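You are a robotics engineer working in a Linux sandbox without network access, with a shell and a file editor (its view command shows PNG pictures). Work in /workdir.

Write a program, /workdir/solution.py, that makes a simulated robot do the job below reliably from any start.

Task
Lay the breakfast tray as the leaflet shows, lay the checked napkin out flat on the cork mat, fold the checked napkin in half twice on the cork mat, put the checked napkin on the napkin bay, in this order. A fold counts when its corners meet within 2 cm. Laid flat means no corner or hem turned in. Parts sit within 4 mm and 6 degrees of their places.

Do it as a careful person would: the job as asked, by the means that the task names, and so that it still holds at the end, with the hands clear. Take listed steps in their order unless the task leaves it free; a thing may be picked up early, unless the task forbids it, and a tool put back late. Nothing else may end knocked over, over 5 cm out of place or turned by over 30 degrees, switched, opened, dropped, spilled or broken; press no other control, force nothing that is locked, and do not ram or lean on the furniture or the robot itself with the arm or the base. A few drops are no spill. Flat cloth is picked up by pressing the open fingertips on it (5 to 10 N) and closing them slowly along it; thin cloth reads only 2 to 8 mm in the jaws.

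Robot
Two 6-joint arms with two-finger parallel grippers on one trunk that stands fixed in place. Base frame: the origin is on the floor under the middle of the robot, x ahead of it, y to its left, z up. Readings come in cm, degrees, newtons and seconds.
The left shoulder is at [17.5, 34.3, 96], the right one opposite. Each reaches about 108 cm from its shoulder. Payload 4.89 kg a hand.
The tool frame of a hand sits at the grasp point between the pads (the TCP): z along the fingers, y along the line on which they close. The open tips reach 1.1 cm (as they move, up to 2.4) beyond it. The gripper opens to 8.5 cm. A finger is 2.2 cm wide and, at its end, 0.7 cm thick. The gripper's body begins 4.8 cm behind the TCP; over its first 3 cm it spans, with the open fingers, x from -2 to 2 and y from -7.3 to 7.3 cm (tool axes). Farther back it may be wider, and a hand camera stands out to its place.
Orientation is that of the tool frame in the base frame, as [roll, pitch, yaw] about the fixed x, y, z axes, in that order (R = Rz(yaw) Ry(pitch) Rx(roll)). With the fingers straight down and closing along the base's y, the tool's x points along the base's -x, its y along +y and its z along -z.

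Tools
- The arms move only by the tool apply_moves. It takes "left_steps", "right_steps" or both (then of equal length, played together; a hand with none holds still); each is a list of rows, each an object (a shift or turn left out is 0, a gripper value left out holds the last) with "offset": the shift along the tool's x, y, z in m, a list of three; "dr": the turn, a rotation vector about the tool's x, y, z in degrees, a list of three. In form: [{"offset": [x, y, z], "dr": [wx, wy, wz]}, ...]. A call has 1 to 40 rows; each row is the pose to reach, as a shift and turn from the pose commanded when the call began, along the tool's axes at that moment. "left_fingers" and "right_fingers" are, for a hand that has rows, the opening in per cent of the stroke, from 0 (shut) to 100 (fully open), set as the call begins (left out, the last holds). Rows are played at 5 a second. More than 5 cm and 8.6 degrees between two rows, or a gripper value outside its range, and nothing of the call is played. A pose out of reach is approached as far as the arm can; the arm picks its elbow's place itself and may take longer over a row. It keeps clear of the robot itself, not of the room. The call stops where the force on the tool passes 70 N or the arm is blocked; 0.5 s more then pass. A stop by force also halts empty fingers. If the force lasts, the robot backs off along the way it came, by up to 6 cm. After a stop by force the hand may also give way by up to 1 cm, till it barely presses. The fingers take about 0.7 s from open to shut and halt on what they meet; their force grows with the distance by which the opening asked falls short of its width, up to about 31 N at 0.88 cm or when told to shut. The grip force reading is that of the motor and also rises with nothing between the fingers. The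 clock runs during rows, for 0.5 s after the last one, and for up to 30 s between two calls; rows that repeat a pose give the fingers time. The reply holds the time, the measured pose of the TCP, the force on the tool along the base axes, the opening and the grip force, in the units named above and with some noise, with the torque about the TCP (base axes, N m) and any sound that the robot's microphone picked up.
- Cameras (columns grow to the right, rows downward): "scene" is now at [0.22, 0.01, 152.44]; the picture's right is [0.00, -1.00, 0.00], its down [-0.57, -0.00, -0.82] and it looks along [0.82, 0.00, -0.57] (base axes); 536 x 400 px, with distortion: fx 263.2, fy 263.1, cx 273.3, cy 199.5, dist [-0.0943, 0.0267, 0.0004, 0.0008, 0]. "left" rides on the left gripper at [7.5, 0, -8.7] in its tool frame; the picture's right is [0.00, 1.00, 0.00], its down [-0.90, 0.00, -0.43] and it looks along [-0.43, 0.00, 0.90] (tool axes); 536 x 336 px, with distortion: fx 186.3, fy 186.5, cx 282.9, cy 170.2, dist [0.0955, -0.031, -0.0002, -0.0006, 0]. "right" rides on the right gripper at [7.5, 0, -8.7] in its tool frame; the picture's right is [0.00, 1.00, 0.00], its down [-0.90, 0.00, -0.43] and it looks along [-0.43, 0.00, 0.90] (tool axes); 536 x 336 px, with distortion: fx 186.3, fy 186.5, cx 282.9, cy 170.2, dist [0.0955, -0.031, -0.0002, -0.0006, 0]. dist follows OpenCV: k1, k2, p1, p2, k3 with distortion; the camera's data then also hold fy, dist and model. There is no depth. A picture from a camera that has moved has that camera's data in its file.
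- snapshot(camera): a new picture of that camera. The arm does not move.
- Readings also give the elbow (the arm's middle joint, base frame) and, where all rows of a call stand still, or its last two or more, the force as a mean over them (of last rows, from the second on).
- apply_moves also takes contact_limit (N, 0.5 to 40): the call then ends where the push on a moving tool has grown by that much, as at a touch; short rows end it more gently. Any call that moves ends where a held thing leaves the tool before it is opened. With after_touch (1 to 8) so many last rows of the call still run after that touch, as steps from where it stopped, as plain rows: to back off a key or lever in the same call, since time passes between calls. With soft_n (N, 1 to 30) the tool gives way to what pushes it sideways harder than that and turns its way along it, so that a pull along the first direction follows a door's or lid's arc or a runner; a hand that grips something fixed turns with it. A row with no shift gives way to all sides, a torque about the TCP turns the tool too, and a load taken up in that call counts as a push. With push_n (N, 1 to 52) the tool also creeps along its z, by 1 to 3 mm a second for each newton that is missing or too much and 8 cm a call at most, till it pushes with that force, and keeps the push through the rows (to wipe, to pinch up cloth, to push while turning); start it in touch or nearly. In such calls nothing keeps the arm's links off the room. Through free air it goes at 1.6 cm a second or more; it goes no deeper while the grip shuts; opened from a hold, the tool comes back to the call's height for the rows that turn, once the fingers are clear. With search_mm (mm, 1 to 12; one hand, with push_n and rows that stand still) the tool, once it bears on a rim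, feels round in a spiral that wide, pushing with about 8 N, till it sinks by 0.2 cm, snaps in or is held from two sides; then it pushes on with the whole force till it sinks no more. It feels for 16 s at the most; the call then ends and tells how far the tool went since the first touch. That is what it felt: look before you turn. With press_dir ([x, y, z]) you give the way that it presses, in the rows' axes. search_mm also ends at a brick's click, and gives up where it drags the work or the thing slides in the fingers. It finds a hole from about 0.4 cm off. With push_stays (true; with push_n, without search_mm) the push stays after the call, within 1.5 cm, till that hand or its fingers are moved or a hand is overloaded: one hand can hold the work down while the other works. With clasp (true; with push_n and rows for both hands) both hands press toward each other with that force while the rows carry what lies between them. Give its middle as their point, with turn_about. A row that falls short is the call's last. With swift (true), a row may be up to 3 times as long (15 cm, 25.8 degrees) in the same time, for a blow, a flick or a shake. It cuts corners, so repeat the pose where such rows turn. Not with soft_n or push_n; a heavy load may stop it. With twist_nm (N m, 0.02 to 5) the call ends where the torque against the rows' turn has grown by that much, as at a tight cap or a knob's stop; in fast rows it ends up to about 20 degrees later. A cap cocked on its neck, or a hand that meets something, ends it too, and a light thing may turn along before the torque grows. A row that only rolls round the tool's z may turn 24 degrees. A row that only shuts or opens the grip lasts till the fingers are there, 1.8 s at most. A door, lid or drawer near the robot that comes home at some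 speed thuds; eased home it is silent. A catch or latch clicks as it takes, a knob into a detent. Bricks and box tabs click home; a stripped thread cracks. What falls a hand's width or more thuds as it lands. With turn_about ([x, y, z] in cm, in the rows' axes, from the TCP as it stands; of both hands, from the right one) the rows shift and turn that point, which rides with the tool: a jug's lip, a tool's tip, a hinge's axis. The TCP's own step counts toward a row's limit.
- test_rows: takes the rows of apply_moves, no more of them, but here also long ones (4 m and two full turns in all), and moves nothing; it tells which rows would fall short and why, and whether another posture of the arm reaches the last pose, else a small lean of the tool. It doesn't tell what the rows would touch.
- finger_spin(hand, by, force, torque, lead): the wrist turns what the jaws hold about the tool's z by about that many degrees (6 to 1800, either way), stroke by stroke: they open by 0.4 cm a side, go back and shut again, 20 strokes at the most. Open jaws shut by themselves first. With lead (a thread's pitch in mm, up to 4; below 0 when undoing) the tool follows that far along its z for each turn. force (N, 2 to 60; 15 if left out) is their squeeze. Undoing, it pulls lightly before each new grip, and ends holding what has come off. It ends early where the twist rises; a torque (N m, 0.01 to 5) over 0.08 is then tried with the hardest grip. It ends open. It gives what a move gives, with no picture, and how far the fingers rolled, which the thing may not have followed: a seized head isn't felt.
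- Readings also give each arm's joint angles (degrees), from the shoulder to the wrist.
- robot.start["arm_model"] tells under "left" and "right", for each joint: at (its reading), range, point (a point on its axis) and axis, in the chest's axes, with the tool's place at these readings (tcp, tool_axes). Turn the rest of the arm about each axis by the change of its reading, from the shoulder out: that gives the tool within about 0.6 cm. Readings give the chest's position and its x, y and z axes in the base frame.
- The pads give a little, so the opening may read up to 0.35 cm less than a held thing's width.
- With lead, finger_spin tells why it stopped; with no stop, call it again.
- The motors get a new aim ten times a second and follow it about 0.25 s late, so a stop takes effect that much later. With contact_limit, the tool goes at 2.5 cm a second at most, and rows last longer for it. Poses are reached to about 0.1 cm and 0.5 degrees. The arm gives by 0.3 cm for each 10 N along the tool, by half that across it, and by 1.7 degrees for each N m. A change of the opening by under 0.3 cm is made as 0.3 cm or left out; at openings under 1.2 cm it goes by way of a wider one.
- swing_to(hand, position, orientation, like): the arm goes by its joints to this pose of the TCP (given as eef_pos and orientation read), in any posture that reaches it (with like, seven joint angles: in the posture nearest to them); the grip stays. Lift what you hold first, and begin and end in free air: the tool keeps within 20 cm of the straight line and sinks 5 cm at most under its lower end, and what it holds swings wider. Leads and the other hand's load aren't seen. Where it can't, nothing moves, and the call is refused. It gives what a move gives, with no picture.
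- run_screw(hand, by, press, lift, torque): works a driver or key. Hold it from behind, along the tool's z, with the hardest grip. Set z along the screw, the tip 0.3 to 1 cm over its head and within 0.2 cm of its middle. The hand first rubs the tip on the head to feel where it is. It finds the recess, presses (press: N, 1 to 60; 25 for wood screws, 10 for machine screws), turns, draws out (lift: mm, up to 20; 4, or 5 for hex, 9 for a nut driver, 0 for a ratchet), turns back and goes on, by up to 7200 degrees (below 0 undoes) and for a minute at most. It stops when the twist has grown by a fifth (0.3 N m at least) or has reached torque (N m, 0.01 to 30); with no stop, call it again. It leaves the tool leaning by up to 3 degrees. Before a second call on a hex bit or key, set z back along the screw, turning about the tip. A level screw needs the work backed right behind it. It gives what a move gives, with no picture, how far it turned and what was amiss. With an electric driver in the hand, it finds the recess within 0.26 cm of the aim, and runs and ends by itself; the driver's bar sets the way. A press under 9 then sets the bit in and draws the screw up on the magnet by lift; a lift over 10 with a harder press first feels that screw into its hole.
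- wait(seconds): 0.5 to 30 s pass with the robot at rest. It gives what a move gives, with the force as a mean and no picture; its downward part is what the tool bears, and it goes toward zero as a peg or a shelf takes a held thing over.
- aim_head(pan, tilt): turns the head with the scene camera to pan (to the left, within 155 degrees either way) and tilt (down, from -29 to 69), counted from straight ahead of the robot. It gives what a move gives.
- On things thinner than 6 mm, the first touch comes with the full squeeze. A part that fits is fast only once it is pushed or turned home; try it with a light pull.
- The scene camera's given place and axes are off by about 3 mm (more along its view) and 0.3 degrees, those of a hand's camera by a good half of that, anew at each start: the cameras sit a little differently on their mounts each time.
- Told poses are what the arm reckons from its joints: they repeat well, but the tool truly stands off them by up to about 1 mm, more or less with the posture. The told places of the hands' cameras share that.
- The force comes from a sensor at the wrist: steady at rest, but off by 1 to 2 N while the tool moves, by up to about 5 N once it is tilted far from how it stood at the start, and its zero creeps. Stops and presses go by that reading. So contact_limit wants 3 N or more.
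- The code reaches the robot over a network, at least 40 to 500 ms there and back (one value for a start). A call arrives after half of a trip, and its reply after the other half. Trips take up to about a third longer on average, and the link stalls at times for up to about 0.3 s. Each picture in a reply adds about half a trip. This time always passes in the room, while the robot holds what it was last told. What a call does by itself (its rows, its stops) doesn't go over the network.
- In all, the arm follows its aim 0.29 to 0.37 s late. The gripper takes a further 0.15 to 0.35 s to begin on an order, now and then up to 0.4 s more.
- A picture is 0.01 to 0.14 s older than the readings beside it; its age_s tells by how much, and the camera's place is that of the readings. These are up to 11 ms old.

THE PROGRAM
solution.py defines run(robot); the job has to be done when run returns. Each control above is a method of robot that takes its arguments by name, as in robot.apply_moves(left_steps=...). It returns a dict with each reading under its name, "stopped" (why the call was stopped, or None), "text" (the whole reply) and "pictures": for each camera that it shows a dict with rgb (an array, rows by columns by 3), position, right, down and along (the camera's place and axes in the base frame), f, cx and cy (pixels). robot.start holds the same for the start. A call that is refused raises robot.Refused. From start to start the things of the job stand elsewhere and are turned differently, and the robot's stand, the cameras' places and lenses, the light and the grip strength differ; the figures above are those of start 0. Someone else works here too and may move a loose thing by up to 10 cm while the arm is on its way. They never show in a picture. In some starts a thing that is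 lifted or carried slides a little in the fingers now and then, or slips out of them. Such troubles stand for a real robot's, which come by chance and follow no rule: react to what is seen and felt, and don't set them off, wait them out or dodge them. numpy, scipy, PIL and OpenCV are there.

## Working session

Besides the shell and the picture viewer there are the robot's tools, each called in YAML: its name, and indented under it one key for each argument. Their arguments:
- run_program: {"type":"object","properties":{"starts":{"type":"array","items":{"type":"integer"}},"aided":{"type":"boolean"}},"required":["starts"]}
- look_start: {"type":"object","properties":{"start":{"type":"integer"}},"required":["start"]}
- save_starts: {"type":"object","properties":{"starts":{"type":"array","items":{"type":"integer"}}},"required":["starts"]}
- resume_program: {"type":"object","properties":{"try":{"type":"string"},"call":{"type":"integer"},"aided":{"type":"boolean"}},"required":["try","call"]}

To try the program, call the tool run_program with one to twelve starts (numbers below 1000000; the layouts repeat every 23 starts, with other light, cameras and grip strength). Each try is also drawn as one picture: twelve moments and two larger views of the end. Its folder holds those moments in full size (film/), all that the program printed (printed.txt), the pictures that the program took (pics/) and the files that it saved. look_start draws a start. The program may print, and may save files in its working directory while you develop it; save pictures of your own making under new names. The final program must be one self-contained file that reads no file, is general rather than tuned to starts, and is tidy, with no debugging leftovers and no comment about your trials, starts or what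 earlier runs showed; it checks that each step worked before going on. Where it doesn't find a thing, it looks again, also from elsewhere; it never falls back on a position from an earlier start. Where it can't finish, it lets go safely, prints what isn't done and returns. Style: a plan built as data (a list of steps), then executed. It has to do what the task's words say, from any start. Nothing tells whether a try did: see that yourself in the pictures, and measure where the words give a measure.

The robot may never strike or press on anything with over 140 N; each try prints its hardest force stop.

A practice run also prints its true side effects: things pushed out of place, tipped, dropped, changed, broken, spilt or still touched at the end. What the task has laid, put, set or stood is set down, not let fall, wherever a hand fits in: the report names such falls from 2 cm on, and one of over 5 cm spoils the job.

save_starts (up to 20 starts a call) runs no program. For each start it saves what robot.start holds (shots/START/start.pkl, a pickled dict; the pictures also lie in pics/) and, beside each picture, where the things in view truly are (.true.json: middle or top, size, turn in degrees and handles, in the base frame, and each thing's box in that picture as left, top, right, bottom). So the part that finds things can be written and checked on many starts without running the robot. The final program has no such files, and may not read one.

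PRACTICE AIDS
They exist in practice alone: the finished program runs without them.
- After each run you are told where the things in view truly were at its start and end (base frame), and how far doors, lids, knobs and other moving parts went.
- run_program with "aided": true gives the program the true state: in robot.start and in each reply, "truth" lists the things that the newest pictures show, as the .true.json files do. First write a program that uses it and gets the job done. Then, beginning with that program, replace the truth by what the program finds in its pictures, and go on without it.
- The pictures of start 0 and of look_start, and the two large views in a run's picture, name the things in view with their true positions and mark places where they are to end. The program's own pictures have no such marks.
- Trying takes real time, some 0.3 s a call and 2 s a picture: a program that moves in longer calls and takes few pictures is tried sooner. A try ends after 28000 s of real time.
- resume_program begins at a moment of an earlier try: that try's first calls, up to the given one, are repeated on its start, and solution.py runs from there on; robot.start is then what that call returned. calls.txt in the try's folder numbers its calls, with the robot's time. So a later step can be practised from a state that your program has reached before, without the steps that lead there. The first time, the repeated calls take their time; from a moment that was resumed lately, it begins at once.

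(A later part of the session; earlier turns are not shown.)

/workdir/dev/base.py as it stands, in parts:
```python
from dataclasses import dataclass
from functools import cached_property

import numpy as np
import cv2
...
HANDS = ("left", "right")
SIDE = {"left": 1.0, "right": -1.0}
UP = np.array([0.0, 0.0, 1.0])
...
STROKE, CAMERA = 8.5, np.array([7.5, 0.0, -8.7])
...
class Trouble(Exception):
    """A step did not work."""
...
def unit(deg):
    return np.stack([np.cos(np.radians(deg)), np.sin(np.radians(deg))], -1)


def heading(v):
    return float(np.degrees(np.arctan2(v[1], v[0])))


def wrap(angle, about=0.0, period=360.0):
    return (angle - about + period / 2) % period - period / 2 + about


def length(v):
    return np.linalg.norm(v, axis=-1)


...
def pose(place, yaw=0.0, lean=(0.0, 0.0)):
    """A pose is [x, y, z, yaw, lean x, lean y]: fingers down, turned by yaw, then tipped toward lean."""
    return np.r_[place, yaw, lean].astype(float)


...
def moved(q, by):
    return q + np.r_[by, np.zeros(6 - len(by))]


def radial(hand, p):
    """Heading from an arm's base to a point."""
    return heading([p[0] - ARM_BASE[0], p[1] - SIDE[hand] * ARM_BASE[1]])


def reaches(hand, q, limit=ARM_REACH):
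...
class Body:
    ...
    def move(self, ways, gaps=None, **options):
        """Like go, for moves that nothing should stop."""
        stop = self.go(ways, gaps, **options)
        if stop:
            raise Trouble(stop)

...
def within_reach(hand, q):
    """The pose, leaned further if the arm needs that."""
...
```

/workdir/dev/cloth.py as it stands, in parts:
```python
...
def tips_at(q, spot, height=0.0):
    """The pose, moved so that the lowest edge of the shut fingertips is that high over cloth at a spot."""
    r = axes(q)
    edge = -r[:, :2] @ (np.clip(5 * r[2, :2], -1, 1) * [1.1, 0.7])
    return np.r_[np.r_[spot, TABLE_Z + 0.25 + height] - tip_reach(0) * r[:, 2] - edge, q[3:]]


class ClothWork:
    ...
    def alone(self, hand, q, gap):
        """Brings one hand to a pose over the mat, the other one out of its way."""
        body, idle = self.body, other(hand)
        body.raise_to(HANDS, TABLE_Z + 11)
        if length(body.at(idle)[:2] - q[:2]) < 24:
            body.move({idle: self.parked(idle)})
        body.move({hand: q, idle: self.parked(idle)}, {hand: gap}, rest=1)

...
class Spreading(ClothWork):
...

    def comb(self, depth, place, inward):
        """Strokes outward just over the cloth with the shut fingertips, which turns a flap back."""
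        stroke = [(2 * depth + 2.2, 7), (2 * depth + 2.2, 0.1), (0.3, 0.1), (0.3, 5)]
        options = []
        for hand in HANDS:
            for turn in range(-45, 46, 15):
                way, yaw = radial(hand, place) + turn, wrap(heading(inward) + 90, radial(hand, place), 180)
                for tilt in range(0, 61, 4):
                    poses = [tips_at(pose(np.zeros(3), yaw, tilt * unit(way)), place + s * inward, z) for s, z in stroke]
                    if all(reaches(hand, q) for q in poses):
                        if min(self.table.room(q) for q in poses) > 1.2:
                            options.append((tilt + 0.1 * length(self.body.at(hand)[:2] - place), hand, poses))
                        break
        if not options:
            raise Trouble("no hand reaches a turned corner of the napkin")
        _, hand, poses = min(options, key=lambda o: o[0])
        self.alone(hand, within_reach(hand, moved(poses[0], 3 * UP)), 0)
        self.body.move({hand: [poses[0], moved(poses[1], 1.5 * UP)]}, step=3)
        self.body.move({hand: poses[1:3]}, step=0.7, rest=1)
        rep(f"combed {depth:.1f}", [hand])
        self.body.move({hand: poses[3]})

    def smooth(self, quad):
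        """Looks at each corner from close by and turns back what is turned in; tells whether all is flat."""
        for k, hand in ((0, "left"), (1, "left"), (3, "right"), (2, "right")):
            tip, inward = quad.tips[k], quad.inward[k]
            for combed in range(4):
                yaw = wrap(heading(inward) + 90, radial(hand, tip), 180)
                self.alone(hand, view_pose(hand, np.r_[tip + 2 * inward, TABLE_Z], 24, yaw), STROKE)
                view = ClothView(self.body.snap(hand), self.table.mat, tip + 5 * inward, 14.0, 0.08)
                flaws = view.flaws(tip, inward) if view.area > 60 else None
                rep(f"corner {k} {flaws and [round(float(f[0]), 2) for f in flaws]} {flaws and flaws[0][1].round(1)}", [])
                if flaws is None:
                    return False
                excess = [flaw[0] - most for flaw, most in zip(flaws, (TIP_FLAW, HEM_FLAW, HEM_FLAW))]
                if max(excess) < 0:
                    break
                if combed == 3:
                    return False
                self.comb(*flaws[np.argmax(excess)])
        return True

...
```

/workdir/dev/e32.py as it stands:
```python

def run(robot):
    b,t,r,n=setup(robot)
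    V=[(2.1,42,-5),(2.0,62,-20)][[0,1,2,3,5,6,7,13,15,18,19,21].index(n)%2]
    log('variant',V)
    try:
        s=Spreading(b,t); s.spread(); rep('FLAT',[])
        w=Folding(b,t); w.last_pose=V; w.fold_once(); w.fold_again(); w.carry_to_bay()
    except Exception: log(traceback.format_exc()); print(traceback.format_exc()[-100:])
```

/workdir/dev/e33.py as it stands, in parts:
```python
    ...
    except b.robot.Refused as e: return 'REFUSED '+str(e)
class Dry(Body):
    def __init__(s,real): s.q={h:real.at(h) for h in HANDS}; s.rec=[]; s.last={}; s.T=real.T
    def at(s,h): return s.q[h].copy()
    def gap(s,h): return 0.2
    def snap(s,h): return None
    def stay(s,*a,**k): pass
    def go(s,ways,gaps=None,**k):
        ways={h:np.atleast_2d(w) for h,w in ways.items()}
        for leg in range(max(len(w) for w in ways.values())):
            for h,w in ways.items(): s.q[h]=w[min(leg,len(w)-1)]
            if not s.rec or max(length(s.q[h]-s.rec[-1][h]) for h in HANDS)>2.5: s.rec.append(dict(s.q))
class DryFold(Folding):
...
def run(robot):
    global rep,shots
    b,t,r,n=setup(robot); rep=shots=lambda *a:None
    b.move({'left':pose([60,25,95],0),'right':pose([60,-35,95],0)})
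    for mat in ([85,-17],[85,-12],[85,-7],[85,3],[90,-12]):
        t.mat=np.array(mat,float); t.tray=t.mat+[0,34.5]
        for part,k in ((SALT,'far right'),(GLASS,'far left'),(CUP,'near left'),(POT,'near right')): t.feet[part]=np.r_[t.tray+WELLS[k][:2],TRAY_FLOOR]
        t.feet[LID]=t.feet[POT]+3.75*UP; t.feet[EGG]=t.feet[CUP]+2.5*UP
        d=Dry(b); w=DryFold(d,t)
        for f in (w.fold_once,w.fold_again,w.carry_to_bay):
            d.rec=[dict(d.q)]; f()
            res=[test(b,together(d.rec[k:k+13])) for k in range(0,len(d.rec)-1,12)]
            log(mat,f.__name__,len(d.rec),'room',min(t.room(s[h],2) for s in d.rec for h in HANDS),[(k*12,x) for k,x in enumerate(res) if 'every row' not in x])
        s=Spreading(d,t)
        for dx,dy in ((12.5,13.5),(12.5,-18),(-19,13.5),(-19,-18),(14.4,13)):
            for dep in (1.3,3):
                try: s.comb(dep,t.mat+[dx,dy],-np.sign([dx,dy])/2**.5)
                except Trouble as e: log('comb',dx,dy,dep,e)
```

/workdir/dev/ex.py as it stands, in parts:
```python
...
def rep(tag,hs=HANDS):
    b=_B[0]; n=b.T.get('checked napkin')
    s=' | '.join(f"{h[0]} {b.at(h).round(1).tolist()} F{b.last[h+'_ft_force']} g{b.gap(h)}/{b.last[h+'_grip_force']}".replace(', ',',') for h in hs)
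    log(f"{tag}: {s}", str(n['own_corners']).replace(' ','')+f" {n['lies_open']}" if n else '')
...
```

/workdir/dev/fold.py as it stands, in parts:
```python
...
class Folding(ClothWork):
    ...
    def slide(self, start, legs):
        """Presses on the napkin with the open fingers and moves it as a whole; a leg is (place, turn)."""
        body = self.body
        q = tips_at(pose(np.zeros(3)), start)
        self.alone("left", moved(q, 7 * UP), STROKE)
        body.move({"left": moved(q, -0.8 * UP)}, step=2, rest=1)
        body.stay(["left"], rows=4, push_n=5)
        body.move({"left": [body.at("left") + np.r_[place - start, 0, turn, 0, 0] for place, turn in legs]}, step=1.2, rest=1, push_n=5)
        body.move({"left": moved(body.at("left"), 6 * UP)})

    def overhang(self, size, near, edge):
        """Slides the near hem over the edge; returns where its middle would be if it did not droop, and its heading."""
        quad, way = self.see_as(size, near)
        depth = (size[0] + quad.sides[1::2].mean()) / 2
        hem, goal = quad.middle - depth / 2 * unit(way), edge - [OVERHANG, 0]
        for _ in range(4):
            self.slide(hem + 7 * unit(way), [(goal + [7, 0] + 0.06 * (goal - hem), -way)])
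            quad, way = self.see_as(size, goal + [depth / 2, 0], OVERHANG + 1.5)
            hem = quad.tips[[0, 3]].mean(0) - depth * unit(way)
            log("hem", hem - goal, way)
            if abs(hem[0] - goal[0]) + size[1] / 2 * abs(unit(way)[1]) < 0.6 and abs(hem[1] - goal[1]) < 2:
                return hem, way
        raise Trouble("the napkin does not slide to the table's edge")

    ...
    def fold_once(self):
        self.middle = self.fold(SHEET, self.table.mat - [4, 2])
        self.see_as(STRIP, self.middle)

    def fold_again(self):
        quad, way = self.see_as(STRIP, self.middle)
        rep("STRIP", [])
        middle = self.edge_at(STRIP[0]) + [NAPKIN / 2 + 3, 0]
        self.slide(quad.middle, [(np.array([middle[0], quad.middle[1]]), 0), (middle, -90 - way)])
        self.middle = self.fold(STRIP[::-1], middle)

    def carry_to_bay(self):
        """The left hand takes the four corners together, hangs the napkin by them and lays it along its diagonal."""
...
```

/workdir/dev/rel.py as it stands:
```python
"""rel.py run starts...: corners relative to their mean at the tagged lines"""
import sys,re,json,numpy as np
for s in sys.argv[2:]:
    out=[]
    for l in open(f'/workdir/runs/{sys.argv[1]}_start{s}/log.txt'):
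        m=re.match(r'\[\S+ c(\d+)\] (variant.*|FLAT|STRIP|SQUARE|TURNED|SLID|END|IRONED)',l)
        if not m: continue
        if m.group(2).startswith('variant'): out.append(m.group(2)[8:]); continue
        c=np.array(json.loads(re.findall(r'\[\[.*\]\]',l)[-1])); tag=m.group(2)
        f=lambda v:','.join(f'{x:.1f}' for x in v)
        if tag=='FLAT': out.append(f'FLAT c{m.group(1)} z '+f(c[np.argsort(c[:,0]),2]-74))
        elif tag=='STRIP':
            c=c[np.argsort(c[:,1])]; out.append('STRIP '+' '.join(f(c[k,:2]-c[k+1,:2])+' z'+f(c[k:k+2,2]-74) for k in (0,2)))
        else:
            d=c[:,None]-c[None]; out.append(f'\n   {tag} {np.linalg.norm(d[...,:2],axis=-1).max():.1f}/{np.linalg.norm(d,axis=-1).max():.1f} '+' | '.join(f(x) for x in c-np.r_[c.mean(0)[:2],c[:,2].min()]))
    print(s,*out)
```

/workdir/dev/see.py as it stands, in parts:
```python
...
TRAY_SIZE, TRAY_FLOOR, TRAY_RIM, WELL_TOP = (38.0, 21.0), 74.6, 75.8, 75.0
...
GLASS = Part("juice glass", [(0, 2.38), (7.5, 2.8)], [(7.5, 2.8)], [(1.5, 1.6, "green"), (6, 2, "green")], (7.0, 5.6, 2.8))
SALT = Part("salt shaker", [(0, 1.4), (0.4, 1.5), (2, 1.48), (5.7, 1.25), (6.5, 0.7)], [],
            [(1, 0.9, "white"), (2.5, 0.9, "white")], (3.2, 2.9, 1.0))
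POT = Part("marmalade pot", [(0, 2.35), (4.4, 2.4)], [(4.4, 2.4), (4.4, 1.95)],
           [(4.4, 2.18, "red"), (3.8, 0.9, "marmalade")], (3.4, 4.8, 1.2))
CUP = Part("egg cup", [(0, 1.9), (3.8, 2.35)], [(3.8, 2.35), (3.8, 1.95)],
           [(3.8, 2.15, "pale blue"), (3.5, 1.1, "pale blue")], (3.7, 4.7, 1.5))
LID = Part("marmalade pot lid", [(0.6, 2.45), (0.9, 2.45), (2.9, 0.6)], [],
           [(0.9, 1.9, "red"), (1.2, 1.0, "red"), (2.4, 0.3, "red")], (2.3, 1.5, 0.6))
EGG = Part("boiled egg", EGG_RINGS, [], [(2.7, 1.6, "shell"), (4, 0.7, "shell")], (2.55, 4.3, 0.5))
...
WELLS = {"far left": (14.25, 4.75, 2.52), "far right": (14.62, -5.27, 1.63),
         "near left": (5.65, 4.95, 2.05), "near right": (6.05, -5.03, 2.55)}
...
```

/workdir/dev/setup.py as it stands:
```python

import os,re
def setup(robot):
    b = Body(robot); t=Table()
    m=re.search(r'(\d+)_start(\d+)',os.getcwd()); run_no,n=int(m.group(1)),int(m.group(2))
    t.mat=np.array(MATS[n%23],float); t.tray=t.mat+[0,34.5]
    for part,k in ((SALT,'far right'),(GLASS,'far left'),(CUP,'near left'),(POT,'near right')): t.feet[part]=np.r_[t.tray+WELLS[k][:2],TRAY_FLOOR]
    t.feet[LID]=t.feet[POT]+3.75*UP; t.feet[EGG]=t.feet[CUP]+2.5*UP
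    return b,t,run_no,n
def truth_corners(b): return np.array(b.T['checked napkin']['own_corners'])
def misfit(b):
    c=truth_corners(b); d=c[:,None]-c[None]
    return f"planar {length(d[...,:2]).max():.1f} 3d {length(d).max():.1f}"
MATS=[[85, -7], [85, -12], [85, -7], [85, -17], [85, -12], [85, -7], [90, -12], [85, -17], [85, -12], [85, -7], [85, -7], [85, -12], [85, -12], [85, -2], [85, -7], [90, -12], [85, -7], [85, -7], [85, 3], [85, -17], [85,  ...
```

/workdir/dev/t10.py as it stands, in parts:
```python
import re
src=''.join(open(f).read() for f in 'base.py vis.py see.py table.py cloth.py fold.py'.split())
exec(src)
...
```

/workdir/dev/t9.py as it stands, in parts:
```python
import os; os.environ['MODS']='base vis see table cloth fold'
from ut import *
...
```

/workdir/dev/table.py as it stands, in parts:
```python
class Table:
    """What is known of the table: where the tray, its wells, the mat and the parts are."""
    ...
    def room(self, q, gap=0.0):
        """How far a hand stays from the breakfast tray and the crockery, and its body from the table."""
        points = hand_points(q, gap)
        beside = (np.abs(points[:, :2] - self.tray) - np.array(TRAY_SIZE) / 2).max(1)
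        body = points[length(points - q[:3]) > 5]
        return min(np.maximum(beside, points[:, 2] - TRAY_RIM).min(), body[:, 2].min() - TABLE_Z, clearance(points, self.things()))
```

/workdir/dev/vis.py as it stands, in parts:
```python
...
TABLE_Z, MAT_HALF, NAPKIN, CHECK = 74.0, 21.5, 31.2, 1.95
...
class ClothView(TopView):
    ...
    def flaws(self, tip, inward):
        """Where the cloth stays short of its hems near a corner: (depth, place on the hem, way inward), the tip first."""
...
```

```bash
cd /workdir/dev
python3 - <<'E'
s=open('cloth.py').read()
a=s.index('    def comb(self'); b=s.index('    def smooth(')
s=s[:a]+'''    def comb(self, depth, place, inward):
        """Strokes outward just over the cloth with the shut fingertips, which turns a flap back; False if out of reach."""
        stroke = [(2 * depth + 2.2, 7), (2 * depth + 2.2, 0.1), (0.3, 0.1), (0.3, 5)]
        options = []
        for hand, roll, turn in product(HANDS, (0, 90, 180, 270), (-30, 0, 30)):
            way = radial(hand, place)
            yaw = wrap(heading(inward) + 90 + roll, way)
            for tilt in range(0, 61, 4):
                poses = [tips_at(pose(np.zeros(3), yaw, tilt * unit(way + turn)), place + s * inward, z) for s, z in stroke]
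                if all(reaches(hand, q) for q in poses[::-1]):
                    if min(self.table.room(q) for q in poses) > 0.9:
                        cost = tilt + roll % 180 / 4 + abs(yaw - way) / 15 + 0.1 * length(self.body.at(hand)[:2] - place)
                        options.append((cost, hand, poses))
                    break
        if not options:
            return False
        _, hand, poses = min(options, key=lambda o: o[0])
        self.alone(hand, within_reach(hand, moved(poses[0], 3 * UP)), 0)
        self.body.move({hand: [poses[0], moved(poses[1], 1.5 * UP)]}, step=3)
        self.body.move({hand: poses[1:3]}, step=0.7, rest=1)
        rep(f"combed {depth:.1f}", [hand])
        self.body.move({hand: poses[3]})
        return True

'''+s[b:]
s=s.replace('''                if combed == 3:
                    return False
                self.comb(*flaws[np.argmax(excess)])
''','''                if combed == 3 or not self.comb(*flaws[np.argmax(excess)]):
                    return False
''')
open('cloth.py','w').write(s)
s=open('base.py').read()
s=s.replace('from functools import cached_property\n','from functools import cached_property\nfrom itertools import product\n')
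open('base.py','w').write(s)
s=open('fold.py').read()
a=s.index('        q = tips_at(pose(np.zeros(3)), start)'); b=s.index('    def overhang(')
s=s[:a]+'''        q = tips_at(pose(np.zeros(3)), start)
        shifts = [np.r_[place - start, 0, turn, 0, 0] for place, turn in legs]
        hand = next((h for h in HANDS if all(reaches(h, q + shift) for shift in [0] + shifts)), None)
        if hand is None:
            raise Trouble("no hand reaches the napkin to slide it")
        self.alone(hand, moved(q, 7 * UP), STROKE)
        body.move({hand: moved(q, -0.8 * UP)}, step=2, rest=1)
        body.stay([hand], rows=4, push_n=5)
        body.move({hand: [body.at(hand) + shift for shift in shifts]}, step=1.2, rest=1, push_n=5)
        body.move({hand: moved(body.at(hand), 6 * UP)})

'''+s[b:]
s=s.replace('[NAPKIN / 2 + 3, 0]','[NAPKIN / 2 + 2, 0]')
open('fold.py','w').write(s)
E
cat > /tmp/t.py <<'E'
import os,time
os.environ['MODS']='base vis see table cloth fold'
exec(open('/workdir/dev/ut.py').read())
src=open('/workdir/dev/e33.py').read()
exec(src[src.index('class Dry('):src.index('def run')])
log=rep=shots=lambda *a:None
misfit=lambda b:''
truth_corners=lambda b:np.zeros((4,3))
class R: 
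    T={}
    def at(s,h): return pose([60,30*SIDE[h],95])
t=Table()
for mat in ([85,-17],[85,3],[90,-12]):
    t.mat=np.array(mat,float); t.tray=t.mat+[0,34.5]
    for part,k in ((SALT,'far right'),(GLASS,'far left'),(CUP,'near left'),(POT,'near right')): t.feet[part]=np.r_[t.tray+WELLS[k][:2],TRAY_FLOOR]
    t.feet[LID]=t.feet[POT]+3.75*UP; t.feet[EGG]=t.feet[CUP]+2.5*UP
    d=Dry(R()); w=DryFold(d,t); w.fold_once(); w.fold_again(); w.carry_to_bay()
    print(mat,[(h,s[h].round()) for s in d.rec for h in HANDS if not reaches(h,s[h])])
    s=Spreading(d,t)
    for dx,dy in ((12.5,13.5),(12.5,-18),(-19,13.5),(-19,-18),(14.4,13),(14.4,-19)):
        t0=time.time(); print(dx,dy,s.comb(1.3,t.mat+[dx,dy],-np.sign([dx,dy])/2**.5),{h:d.q[h][3:].round().tolist() for h in HANDS if d.q[h][2]<90},round(time.time()-t0,2))
E
python3 /tmp/t.py
```

```text
[85, -17] []
12.5 13.5 True {'right': [-45.0, 22.0, 9.0]} 0.14
12.5 -18 True {'right': [45.0, 4.0, -2.0]} 0.14
-19 13.5 True {'right': [45.0, 0.0, 0.0]} 0.06
-19 -18 True {'right': [-45.0, 0.0, -0.0]} 0.09
14.4 13 True {'right': [-45.0, 26.0, 11.0]} 0.14
14.4 -19 True {'right': [45.0, 7.0, -4.0]} 0.12
[85, 3] []
12.5 13.5 True {'left': [-45.0, 12.0, -3.0]} 0.13
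12.5 -18 True {'right': [45.0, 16.0, -4.0]} 0.14
-19 13.5 True {'right': [45.0, 0.0, 0.0]} 0.06
-19 -18 True {'left': [-45.0, 0.0, -0.0]} 0.06
14.4 13 True {'left': [-45.0, 15.0, -4.0]} 0.13
14.4 -19 True {'right': [45.0, 15.0, 4.0]} 0.13
[90, -12] [('left', array([ 77., -14.,  84.,   0.,   0.,   0.]))]
12.5 13.5 True {'left': [-45.0, 37.0, -15.0]} 0.19
12.5 -18 True {'right': [45.0, 18.0, -8.0]} 0.15
-19 13.5 True {'right': [45.0, 0.0, 0.0]} 0.05
-19 -18 True {'right': [-45.0, 0.0, -0.0]} 0.09
14.4 13 True {'right': [-45.0, 51.0, 22.0]} 0.19
14.4 -19 True {'right': [45.0, 24.0, 3.0]} 0.14
```

```bash
cd /workdir/dev; sed -i 's/all(reaches(h, q + shift) for shift in \[0\] + shifts)/all(reaches(h, moved(q + shift, 7 * UP)) for shift in [0] + shifts)/' fold.py; python3 /tmp/t.py | grep '^\['; ./mk.sh base.py vis.py see.py ex.py table.py cloth.py fold.py setup.py e32.py
```

```text
[85, -17] []
[85, 3] []
[90, -12] []
```

run_program:
  starts: [0,1,2,3,5,6,7,13,15,18,19,21]
  aided: true

```text
start 0: the program ran to its end; ended at 201 s after 100 calls; force stops 0; side effects: none; picture: runs/047_start0/film.png
truly, at the start (base frame, cm): juice glass middle [98.5, 51.9, 78.2], turned -1.0 degrees; salt shaker middle [93.3, 45.5, 77.6], turned -1.0 degrees; marmalade pot middle [88.0, 52.3, 76.6], turned -1.0 degrees; egg cup middle [79.9, 51.8, 76.3], turned 94.0 degrees; marmalade pot lid middle [84.5, 45.3, 75.9], turned 177.0 degrees; boiled egg middle [70.9, 47.0, 77.5], turned -1.0 degrees; checked napkin middle [82.2, -10.0, 76.2], its own corners [[75.4, -9.8, 74.1], [85.2, -18.0, 74.3], [80.0, -14.5, 78.3], [72.6, -2.9, 74.1]], 19% lying open; cork mat top [85.0, -7.0, 74.0], turned -90.0 degrees; napkin bay top [76.6, 27.5, 74.6],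 turned -90.0 degrees
truly, at the end (base frame, cm): juice glass middle [98.5, 51.9, 78.2], turned -1.0 degrees; salt shaker middle [93.3, 45.5, 77.6], turned -1.0 degrees; marmalade pot middle [88.0, 52.3, 76.6], turned -1.0 degrees; egg cup middle [79.9, 51.8, 76.3], turned 94.0 degrees; marmalade pot lid middle [84.5, 45.3, 75.9], turned 177.0 degrees; boiled egg middle [70.9, 47.0, 77.5], turned -1.0 degrees; checked napkin middle [75.1, -2.8, 74.0], its own corners [[89.9, -18.1, 75.1], [91.1, 11.9, 74.9], [60.3, 13.1, 72.4], [62.0, -17.8, 72.0]], 94% lying open; cork mat top [85.0, -7.0, 74.0], turned -90.0 degrees; napkin bay top [76.6, 27.5, 74.6], turned -90.0 degrees
le("the napkin does not lie as it should")
<run_path>.Trouble: the napkin does not lie as it should

start 1: the program ran to its end; ended at 215 s after 112 calls; force stops 0; side effects: none; picture: runs/047_start1/film.png
truly, at the start (base frame, cm): juice glass middle [98.3, 45.7, 78.2], turned -14.0 degrees; salt shaker middle [91.9, 40.6, 77.6], turned -14.0 degrees; marmalade pot middle [88.2, 48.5, 76.6], turned -14.0 degrees; egg cup middle [78.4, 51.2, 76.3], turned -14.0 degrees; marmalade pot lid middle [78.3, 43.9, 75.8], turned 48.0 degrees; boiled egg middle [70.3, 47.1, 77.5], turned -14.0 degrees; checked napkin middle [89.4, -8.8, 75.8], its own corners [[84.2, -9.1, 74.1], [95.1, -15.8, 74.4], [87.2, -9.2, 78.3], [81.5, 0.1, 74.1]], 17% lying open; cork mat top [85.0, -12.0, 74.0], turned -90.0 degrees; napkin bay top [76.6, 22.5, 74.6], turned -90.0 degrees
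truly, at the end (base frame, cm): juice glass middle [98.3, 45.7, 78.2], turned -14.0 degrees; salt shaker middle [91.9, 40.6, 77.6], turned -14.0 degrees; marmalade pot middle [88.2, 48.5, 76.6], turned -14.0 degrees; egg cup middle [78.4, 51.2, 76.3], turned -14.0 degrees; marmalade pot lid middle [78.3, 43.9, 75.8], turned 48.0 degrees; boiled egg middle [70.3, 47.1, 77.5], turned -14.0 degrees; checked napkin middle [75.2, -7.6, 74.0], its own corners [[90.0, -22.8, 75.0], [91.0, 7.2, 75.2], [60.4, 8.3, 72.5], [60.3, -22.7, 72.2]], 95% lying open; cork mat top [85.0, -12.0, 74.0], turned -90.0 degrees; napkin bay top [76.6, 22.5, 74.6], turned -90.0 degrees
s not slide to the table's edge")
<run_path>.Trouble: the napkin does not slide to the table's edge

start 2: the program ran to its end; ended at 179 s after 97 calls; force stops 0; side effects: none; picture: runs/047_start2/film.png
truly, at the start (base frame, cm): juice glass middle [98.3, 52.0, 78.2], turned -5.0 degrees; salt shaker middle [92.7, 46.0, 77.6], turned -5.0 degrees; marmalade pot middle [87.9, 53.2, 76.6], turned -5.0 degrees; egg cup middle [77.7, 54.4, 76.3], turned -5.0 degrees; marmalade pot lid middle [78.9, 47.3, 75.8], turned 166.0 degrees; boiled egg middle [70.4, 49.1, 77.5], turned -5.0 degrees; checked napkin middle [81.3, -11.5, 76.0], its own corners [[75.5, -8.2, 74.1], [80.9, -20.1, 74.2], [77.2, -13.6, 78.2], [76.3, 0.2, 74.1]], 20% lying open; cork mat top [85.0, -7.0, 74.0], turned -90.0 degrees; napkin bay top [76.6, 27.5, 74.6], turned -90.0 degrees; crockery tray middle [84.6, 50.8, 75.0], turned -95.0 degrees; breakfast tray middle [85.0, 27.5, 74.9], turned -90.0 degrees
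truly, at the end (base frame, cm): juice glass middle [98.3, 52.0, 78.2], turned -5.0 degrees; salt shaker middle [92.7, 46.0, 77.6], turned -5.0 degrees; marmalade pot middle [87.9, 53.2, 76.6], turned -5.0 degrees; egg cup middle [77.7, 54.4, 76.3], turned -5.0 degrees; marmalade pot lid middle [78.9, 47.3, 75.8], turned 166.0 degrees; boiled egg middle [70.4, 49.1, 77.5], turned -5.0 degrees; checked napkin middle [75.6, -2.5, 74.0], its own corners [[90.0, -18.2, 75.2], [91.6, 12.0, 75.2], [60.4, 13.8, 73.8], [62.0, -17.0, 71.8]], 96% lying open; cork mat top [85.0, -7.0, 74.0], turned -90.0 degrees; napkin bay top [76.6, 27.5, 74.6], turned -90.0 degrees
s not slide to the table's edge")
<run_path>.Trouble: the napkin does not slide to the table's edge

start 3: the program ran to its end; ended at 229 s after 112 calls; force stops 0; side effects: none; picture: runs/047_start3/film.png
truly, at the start (base frame, cm): juice glass middle [98.2, 40.7, 78.2], turned -2.0 degrees; salt shaker middle [93.0, 34.4, 77.6], turned -2.0 degrees; marmalade pot middle [87.7, 41.2, 76.6], turned -2.0 degrees; egg cup middle [80.7, 43.5, 76.3], turned 34.0 degrees; marmalade pot lid middle [82.0, 35.5, 75.8], turned -2.0 degrees; boiled egg middle [70.5, 36.1, 77.5], turned -2.0 degrees; checked napkin middle [89.6, -21.3, 76.0], its own corners [[84.6, -18.4, 74.1], [87.0, -31.7, 74.3], [88.9, -22.5, 81.1], [93.2, -10.5, 74.1]], 19% lying open; cork mat top [85.0, -17.0, 74.0], turned -90.0 degrees; napkin bay top [76.6, 17.5, 74.6], turned -90.0 degrees; breakfast tray middle [85.0, 17.5, 74.9], turned -90.0 degrees; crockery tray middle [84.6, 38.6, 75.0], turned -92.0 degrees
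truly, at the end (base frame, cm): juice glass middle [98.2, 40.7, 78.2], turned -2.0 degrees; salt shaker middle [93.0, 34.4, 77.6], turned -2.0 degrees; marmalade pot middle [87.7, 41.2, 76.6], turned -2.0 degrees; egg cup middle [80.7, 43.5, 76.3], turned 34.0 degrees; marmalade pot lid middle [82.0, 35.5, 75.8], turned -2.0 degrees; boiled egg middle [70.5, 36.1, 77.5], turned -2.0 degrees; checked napkin middle [75.2, -13.4, 74.0], its own corners [[61.1, 3.2, 73.7], [62.0, -26.9, 71.6], [89.2, -29.4, 74.4], [91.9, 0.2, 75.5]], 94% lying open; cork mat top [85.0, -17.0, 74.0], turned -90.0 degrees; napkin bay top [76.6, 17.5, 74.6], turned -90.0 degrees
s not slide to the table's edge")
<run_path>.Trouble: the napkin does not slide to the table's edge

start 5: the program ran to its end; ended at 206 s after 96 calls; force stops 0; side effects: none; picture: runs/047_start5/film.png
truly, at the start (base frame, cm): juice glass middle [98.1, 51.6, 78.2], turned -3.0 degrees; salt shaker middle [92.7, 45.4, 77.6], turned -3.0 degrees; marmalade pot middle [87.6, 52.5, 76.6], turned -3.0 degrees; egg cup middle [77.4, 53.4, 76.3], turned -3.0 degrees; marmalade pot lid middle [82.2, 45.7, 75.9], turned -32.0 degrees; boiled egg middle [70.3, 47.8, 77.5], turned -4.0 degrees; checked napkin middle [86.0, -9.3, 76.0], its own corners [[79.9, -6.3, 74.1], [86.5, -18.1, 74.2], [86.1, -10.1, 80.0], [81.4, 2.1, 74.1]], 20% lying open; cork mat top [85.0, -7.0, 74.0], turned -90.0 degrees; napkin bay top [76.6, 27.5, 74.6], turned -90.0 degrees; crockery tray middle [84.4, 49.9, 75.0], turned -94.0 degrees; breakfast tray middle [85.0, 27.5, 74.9], turned -90.0 degrees
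truly, at the end (base frame, cm): juice glass middle [98.1, 51.6, 78.2], turned -3.0 degrees; salt shaker middle [92.7, 45.4, 77.6], turned -3.0 degrees; marmalade pot middle [87.6, 52.5, 76.6], turned -3.0 degrees; egg cup middle [77.4, 53.4, 76.3], turned -3.0 degrees; marmalade pot lid middle [82.2, 45.7, 75.9], turned -32.0 degrees; boiled egg middle [70.3, 47.8, 77.5], turned -4.0 degrees; checked napkin middle [75.5, -2.8, 74.0], its own corners [[90.2, -18.0, 74.4], [91.0, 10.7, 74.8], [60.6, 13.5, 74.0], [62.0, -16.8, 71.9]], 95% lying open; cork mat top [85.0, -7.0, 74.0], turned -90.0 degrees; napkin bay top [76.6, 27.5, 74.6], turned -90.0 degrees
s not slide to the table's edge")
<run_path>.Trouble: the napkin does not slide to the table's edge

start 6: the program ran to its end; ended at 384 s after 188 calls; force stops 0; side effects: none; picture: runs/047_start6/film.png
truly, at the start (base frame, cm): juice glass middle [102.6, 48.8, 78.2], turned 6.0 degrees; salt shaker middle [98.3, 41.8, 77.6], turned 6.0 degrees; marmalade pot middle [92.1, 47.9, 76.6], turned 6.0 degrees; egg cup middle [82.0, 47.1, 76.3], turned 6.0 degrees; marmalade pot lid middle [87.3, 41.4, 75.8], turned 6.0 degrees; boiled egg middle [75.8, 40.4, 77.5], turned 6.0 degrees; checked napkin middle [87.2, -10.1, 75.9], its own corners [[80.8, -7.4, 74.1], [88.0, -18.9, 74.3], [84.6, -14.7, 78.1], [81.0, 1.2, 74.1]], 20% lying open; napkin bay top [81.6, 22.5, 74.6], turned -90.0 degrees
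truly, at the end (base frame, cm): juice glass middle [102.6, 48.8, 78.2], turned 6.0 degrees; salt shaker middle [98.3, 41.8, 77.6], turned 6.0 degrees; marmalade pot middle [92.1, 47.9, 76.6], turned 6.0 degrees; egg cup middle [82.0, 47.1, 76.3], turned 6.0 degrees; marmalade pot lid middle [87.3, 41.4, 75.8], turned 6.0 degrees; boiled egg middle [75.8, 40.4, 77.5], turned 6.0 degrees; checked napkin middle [80.7, -7.5, 74.0], its own corners [[95.4, -22.7, 74.9], [67.0, -21.2, 72.1], [66.1, 8.4, 73.8], [96.4, 6.6, 75.7]], 96% lying open; cork mat top [90.0, -12.0, 74.0], turned -90.0 degrees; napkin bay top [81.6, 22.5, 74.6], turned -90.0 degrees
s not slide to the table's edge")
<run_path>.Trouble: the napkin does not slide to the table's edge

start 7: the program ran to its end; ended at 181 s after 93 calls; force stops 0; side effects: none; picture: runs/047_start7/film.png
truly, at the start (base frame, cm): juice glass middle [100.3, 40.7, 78.2], turned -10.0 degrees; salt shaker middle [94.3, 35.2, 77.6], turned -10.0 degrees; marmalade pot middle [90.0, 42.7, 76.6], turned -10.0 degrees; egg cup middle [80.0, 44.8, 76.3], turned -10.0 degrees; marmalade pot lid middle [83.6, 37.9, 75.8], turned -10.0 degrees; boiled egg middle [72.3, 40.0, 77.5], turned -10.0 degrees; checked napkin middle [92.3, -18.9, 76.2], its own corners [[86.8, -18.8, 74.1], [96.8, -26.9, 74.4], [91.0, -24.7, 77.2], [86.3, -8.1, 74.1]], 18% lying open; cork mat top [85.0, -17.0, 74.0], turned -90.0 degrees; napkin bay top [76.6, 17.5, 74.6], turned -90.0 degrees
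truly, at the end (base frame, cm): juice glass middle [100.3, 40.7, 78.2], turned -10.0 degrees; salt shaker middle [94.3, 35.2, 77.6], turned -10.0 degrees; marmalade pot middle [90.0, 42.7, 76.6], turned -10.0 degrees; egg cup middle [80.0, 44.8, 76.3], turned -10.0 degrees; marmalade pot lid middle [83.6, 37.9, 75.8], turned -10.0 degrees; boiled egg middle [72.3, 40.0, 77.5], turned -10.0 degrees; checked napkin middle [75.5, -12.8, 74.0], its own corners [[89.9, -27.8, 75.1], [90.8, 1.0, 74.9], [60.9, 3.5, 73.7], [62.0, -27.3, 71.7]], 95% lying open; cork mat top [85.0, -17.0, 74.0], turned -90.0 degrees; napkin bay top [76.6, 17.5, 74.6], turned -90.0 degrees
s not slide to the table's edge")
<run_path>.Trouble: the napkin does not slide to the table's edge

start 13: the program ran to its end; ended at 36 s after 16 calls; force stops 0; side effects: bt napkin is still touched; picture: runs/047_start13/film.png
truly, at the start (base frame, cm): juice glass middle [98.3, 56.1, 78.2], turned 1.0 degrees; salt shaker middle [93.4, 49.5, 77.6], turned 1.0 degrees; marmalade pot middle [87.8, 56.1, 76.6], turned 1.0 degrees; egg cup middle [77.6, 56.3, 76.3], turned 1.0 degrees; marmalade pot lid middle [80.9, 48.6, 75.9], turned -132.0 degrees; boiled egg middle [70.9, 50.2, 77.5], turned 1.0 degrees; checked napkin middle [82.4, 3.3, 76.3], its own corners [[77.6, 3.1, 74.4], [86.3, -5.2, 74.3], [80.0, 0.6, 78.4], [76.8, 12.9, 74.1]], 16% lying open; cork mat top [85.0, -2.0, 74.0], turned -90.0 degrees; napkin bay top [76.6, 32.5, 74.6], turned -90.0 degrees; breakfast tray middle [85.0, 32.5, 74.9], turned -90.0 degrees; crockery tray middle [84.9, 53.4, 75.0], turned -89.0 degrees
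truly, at the end (base frame, cm): salt shaker middle [93.4, 49.5, 77.6], turned 1.0 degrees; marmalade pot middle [87.8, 56.1, 76.6], turned 1.0 degrees; egg cup middle [77.6, 56.3, 76.3], turned 1.0 degrees; marmalade pot lid middle [80.9, 48.6, 75.9], turned -132.0 degrees; boiled egg middle [70.9, 50.2, 77.5], turned 1.0 degrees; checked napkin middle [87.9, -12.7, 77.3], its own corners [[75.3, -12.1, 74.1], [72.7, -5.2, 74.2], [86.4, -20.2, 74.1], [90.4, -19.3, 79.5]], 37% lying open; cork mat top [85.0, -2.0, 74.0], turned -90.0 degrees; napkin bay top [76.6, 32.5, 74.6], turned -90.0 degrees; breakfast tray middle [85.0, 32.5, 74.9], turned -90.0 degrees; crockery tray middle [84.9, 53.4, 75.0], turned -89.0 degrees
ay has an inhomogeneous shape after 1 dimensions. The detected shape was (5,) + inhomogeneous part.

start 15: the program ran to its end; ended at 223 s after 107 calls; force stops 0; side effects: none; picture: runs/047_start15/film.png
truly, at the start (base frame, cm): juice glass middle [103.3, 46.8, 78.2], turned -6.0 degrees; salt shaker middle [97.7, 40.8, 77.6], turned -6.0 degrees; marmalade pot middle [92.9, 48.1, 76.6], turned -6.0 degrees; egg cup middle [86.2, 50.8, 76.3], turned -64.0 degrees; marmalade pot lid middle [86.8, 42.7, 75.8], turned -6.0 degrees; boiled egg middle [75.4, 44.1, 77.5], turned -6.0 degrees; checked napkin middle [84.9, -15.3, 75.9], its own corners [[78.8, -13.3, 74.1], [86.0, -24.9, 74.3], [79.8, -18.8, 78.5], [82.1, -2.4, 74.1]], 19% lying open; cork mat top [90.0, -12.0, 74.0], turned -90.0 degrees; napkin bay top [81.6, 22.5, 74.6], turned -90.0 degrees
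truly, at the end (base frame, cm): juice glass middle [103.3, 46.8, 78.2], turned -6.0 degrees; salt shaker middle [97.7, 40.8, 77.6], turned -6.0 degrees; marmalade pot middle [92.9, 48.1, 76.6], turned -6.0 degrees; egg cup middle [86.2, 50.8, 76.3], turned -64.0 degrees; marmalade pot lid middle [86.8, 42.7, 75.8], turned -6.0 degrees; boiled egg middle [75.4, 44.1, 77.5], turned -6.0 degrees; checked napkin middle [80.5, -8.0, 74.0], its own corners [[95.2, -23.4, 75.1], [96.5, 6.1, 75.4], [65.7, 8.2, 73.5], [65.4, -22.8, 71.7]], 94% lying open; cork mat top [90.0, -12.0, 74.0], turned -90.0 degrees; napkin bay top [81.6, 22.5, 74.6], turned -90.0 degrees
s not slide to the table's edge")
<run_path>.Trouble: the napkin does not slide to the table's edge

start 18: the program ran to its end; ended at 168 s after 76 calls; force stops 0; side effects: green table is still touched; picture: runs/047_start18/film.png
truly, at the start (base frame, cm): juice glass middle [98.9, 60.7, 78.2], turned 2.0 degrees; salt shaker middle [94.2, 54.0, 77.6], turned 2.0 degrees; marmalade pot middle [88.4, 60.4, 76.6], turned 2.0 degrees; egg cup middle [78.2, 60.3, 76.3], turned 2.0 degrees; marmalade pot lid middle [83.2, 54.3, 75.8], turned 2.0 degrees; boiled egg middle [71.7, 54.0, 77.5], turned 2.0 degrees; checked napkin middle [82.7, 4.1, 75.8], its own corners [[78.1, 8.1, 74.3], [84.1, -4.2, 74.3], [79.5, 1.4, 78.1], [77.2, 15.2, 74.1]], 19% lying open; napkin bay top [76.6, 37.5, 74.6], turned -90.0 degrees; crockery tray middle [85.5, 57.6, 75.0], turned -88.0 degrees
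truly, at the end (base frame, cm): juice glass middle [98.9, 60.7, 78.2], turned 2.0 degrees; salt shaker middle [94.2, 54.0, 77.6], turned 2.0 degrees; marmalade pot middle [88.4, 60.4, 76.6], turned 2.0 degrees; egg cup middle [78.2, 60.3, 76.3], turned 2.0 degrees; marmalade pot lid middle [83.2, 54.3, 75.8], turned 2.0 degrees; boiled egg middle [71.7, 54.0, 77.5], turned 2.0 degrees; checked napkin middle [75.4, 0.2, 74.0], its own corners [[91.0, -15.1, 75.0], [90.3, 14.7, 74.7], [60.2, 15.9, 72.6], [61.8, -14.9, 72.1]], 97% lying open; cork mat top [85.0, 3.0, 74.0], turned -90.0 degrees; napkin bay top [76.6, 37.5, 74.6], turned -90.0 degrees; breakfast tray middle [85.0, 37.5, 74.9], turned -90.0 degrees; lock collar middle [90.8, -4.0, 50.8], turned -90.0 degrees; setting wheel middle [90.8, 2.5, 50.8], turned -90.0 degrees; crank nut middle [97.5, -6.0, 51.2], turned 0.0 degrees; half lid middle [97.0, 2.5, 51.6], turned -90.0 degrees
ile "solution.py", line 263, in move
    raise Trouble(stop)
<run_path>.Trouble: the arm fell short

start 19: the program ran to its end; ended at 299 s after 143 calls; force stops 0; side effects: green table is still touched; bt napkin is still touched; picture: runs/047_start19/film.png
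truly, at the start (base frame, cm): juice glass middle [97.7, 40.4, 78.2], turned -6.0 degrees; salt shaker middle [92.0, 34.5, 77.6], turned -6.0 degrees; marmalade pot middle [87.2, 41.8, 76.6], turned -6.0 degrees; egg cup middle [78.7, 43.5, 76.3], turned 167.0 degrees; marmalade pot lid middle [78.9, 35.9, 75.8], turned 5.0 degrees; boiled egg middle [69.7, 38.0, 77.5], turned -6.0 degrees; checked napkin middle [82.1, -14.7, 75.9], its own corners [[76.4, -14.1, 74.1], [86.2, -22.4, 74.2], [79.3, -19.0, 76.4], [74.5, -4.8, 74.2]], 17% lying open; cork mat top [85.0, -17.0, 74.0], turned -90.0 degrees; napkin bay top [76.6, 17.5, 74.6], turned -90.0 degrees; breakfast tray middle [85.0, 17.5, 74.9], turned -90.0 degrees; crockery tray middle [84.0, 39.4, 75.0], turned -96.0 degrees
truly, at the end (base frame, cm): juice glass middle [97.7, 40.4, 78.2], turned -6.0 degrees; salt shaker middle [92.0, 34.5, 77.6], turned -6.0 degrees; marmalade pot middle [87.2, 41.8, 76.6], turned -6.0 degrees; egg cup middle [78.7, 43.5, 76.3], turned 167.0 degrees; marmalade pot lid middle [78.9, 35.9, 75.8], turned 5.0 degrees; boiled egg middle [69.7, 38.0, 77.5], turned -6.0 degrees; checked napkin middle [75.3, -4.9, 74.2], its own corners [[91.0, 2.0, 74.4], [91.0, 2.9, 74.1], [60.3, 3.6, 73.9], [59.5, 2.2, 74.6]], 50% lying open; cork mat top [85.0, -17.0, 74.0], turned -90.0 degrees; napkin bay top [76.6, 17.5, 74.6], turned -90.0 degrees; breakfast tray middle [85.0, 17.5, 74.9], turned -90.0 degrees; thumb nut middle [90.8, -11.0, 51.0], turned 0.0 degrees; thumb nut middle [90.8, -5.0, 51.0], turned 0.0 degrees; setting wheel middle [90.8, -17.5, 50.8], turned -90.0 degrees; lock collar middle [90.8, -24.0, 50.8], turned -90.0 degrees; half lid middle [97.0, -6.5, 51.6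], turned -90.0 degrees; half lid middle [97.0, -17.5, 51.6], turned -90.0 degrees
ile "solution.py", line 263, in move
    raise Trouble(stop)
<run_path>.Trouble: the arm fell short

start 21: the program ran to its end; ended at 267 s after 131 calls; force stops 0; side effects: none; picture: runs/047_start21/film.png
truly, at the start (base frame, cm): juice glass middle [98.4, 39.6, 78.2], turned 0.0 degrees; salt shaker middle [93.4, 33.1, 77.6], turned 0.0 degrees; marmalade pot middle [87.9, 39.9, 76.6], turned 0.0 degrees; egg cup middle [76.3, 42.0, 76.3], turned 79.0 degrees; marmalade pot lid middle [82.4, 34.0, 75.8], turned 0.0 degrees; boiled egg middle [70.9, 34.2, 77.5], turned 0.0 degrees; checked napkin middle [83.0, -19.9, 76.0], its own corners [[77.8, -16.4, 74.1], [83.7, -28.6, 74.3], [79.5, -22.9, 78.0], [79.0, -9.0, 74.1]], 17% lying open; cork mat top [85.0, -17.0, 74.0], turned -90.0 degrees; napkin bay top [76.6, 17.5, 74.6], turned -90.0 degrees
truly, at the end (base frame, cm): juice glass middle [98.4, 39.6, 78.2], turned 0.0 degrees; salt shaker middle [93.4, 33.1, 77.6], turned 0.0 degrees; marmalade pot middle [87.9, 39.9, 76.6], turned 0.0 degrees; egg cup middle [76.3, 42.0, 76.3], turned 79.0 degrees; marmalade pot lid middle [82.4, 34.0, 75.8], turned 0.0 degrees; boiled egg middle [70.9, 34.2, 77.5], turned 0.0 degrees; checked napkin middle [75.5, -12.7, 74.0], its own corners [[61.4, -27.7, 71.8], [90.2, -28.0, 74.8], [91.4, 1.4, 75.2], [60.5, 2.9, 73.4]], 96% lying open; cork mat top [85.0, -17.0, 74.0], turned -90.0 degrees; napkin bay top [76.6, 17.5, 74.6], turned -90.0 degrees
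s not slide to the table's edge")
<run_path>.Trouble: the napkin does not slide to the table's edge
```

```bash
cd /workdir/dev; python3 rel.py 047 0 1 2 3 5 6 7 13 15 18 19 21; grep -l Traceback ../runs/047_start*/log.txt
```

```text
0 (2.1, 42, -5) FLAT c69 z 0.1,0.1,0.9,1.1
1 (2.0, 62, -20) FLAT c77 z 0.1,1.1,1.2,1.0
2 (2.1, 42, -5) FLAT c62 z 0.1,0.1,1.2,1.3
3 (2.0, 62, -20) FLAT c75 z 0.1,0.1,0.5,1.4
5 (2.1, 42, -5) FLAT c61 z 0.2,0.1,0.8,0.4
6 (2.0, 62, -20) FLAT c151 z 0.1,0.1,1.7,0.9
7 (2.1, 42, -5) FLAT c56 z 0.1,0.1,0.9,1.1
13 (2.0, 62, -20)
15 (2.1, 42, -5) FLAT c70 z 0.1,0.3,1.4,1.1
18 (2.0, 62, -20) FLAT c61 z 0.1,0.1,0.7,1.0
19 (2.1, 42, -5) FLAT c72 z 0.1,0.3,1.4,0.8 STRIP 1.4,-0.6 z0.2,0.1 0.7,-0.2 z0.4,0.1
21 (2.0, 62, -20) FLAT c94 z 0.1,0.1,0.8,1.2
../runs/047_start0/log.txt
../runs/047_start1/log.txt
../runs/047_start13/log.txt
../runs/047_start15/log.txt
../runs/047_start18/log.txt
../runs/047_start19/log.txt
../runs/047_start2/log.txt
../runs/047_start21/log.txt
../runs/047_start3/log.txt
../runs/047_start5/log.txt
../runs/047_start6/log.txt
../runs/047_start7/log.txt
```

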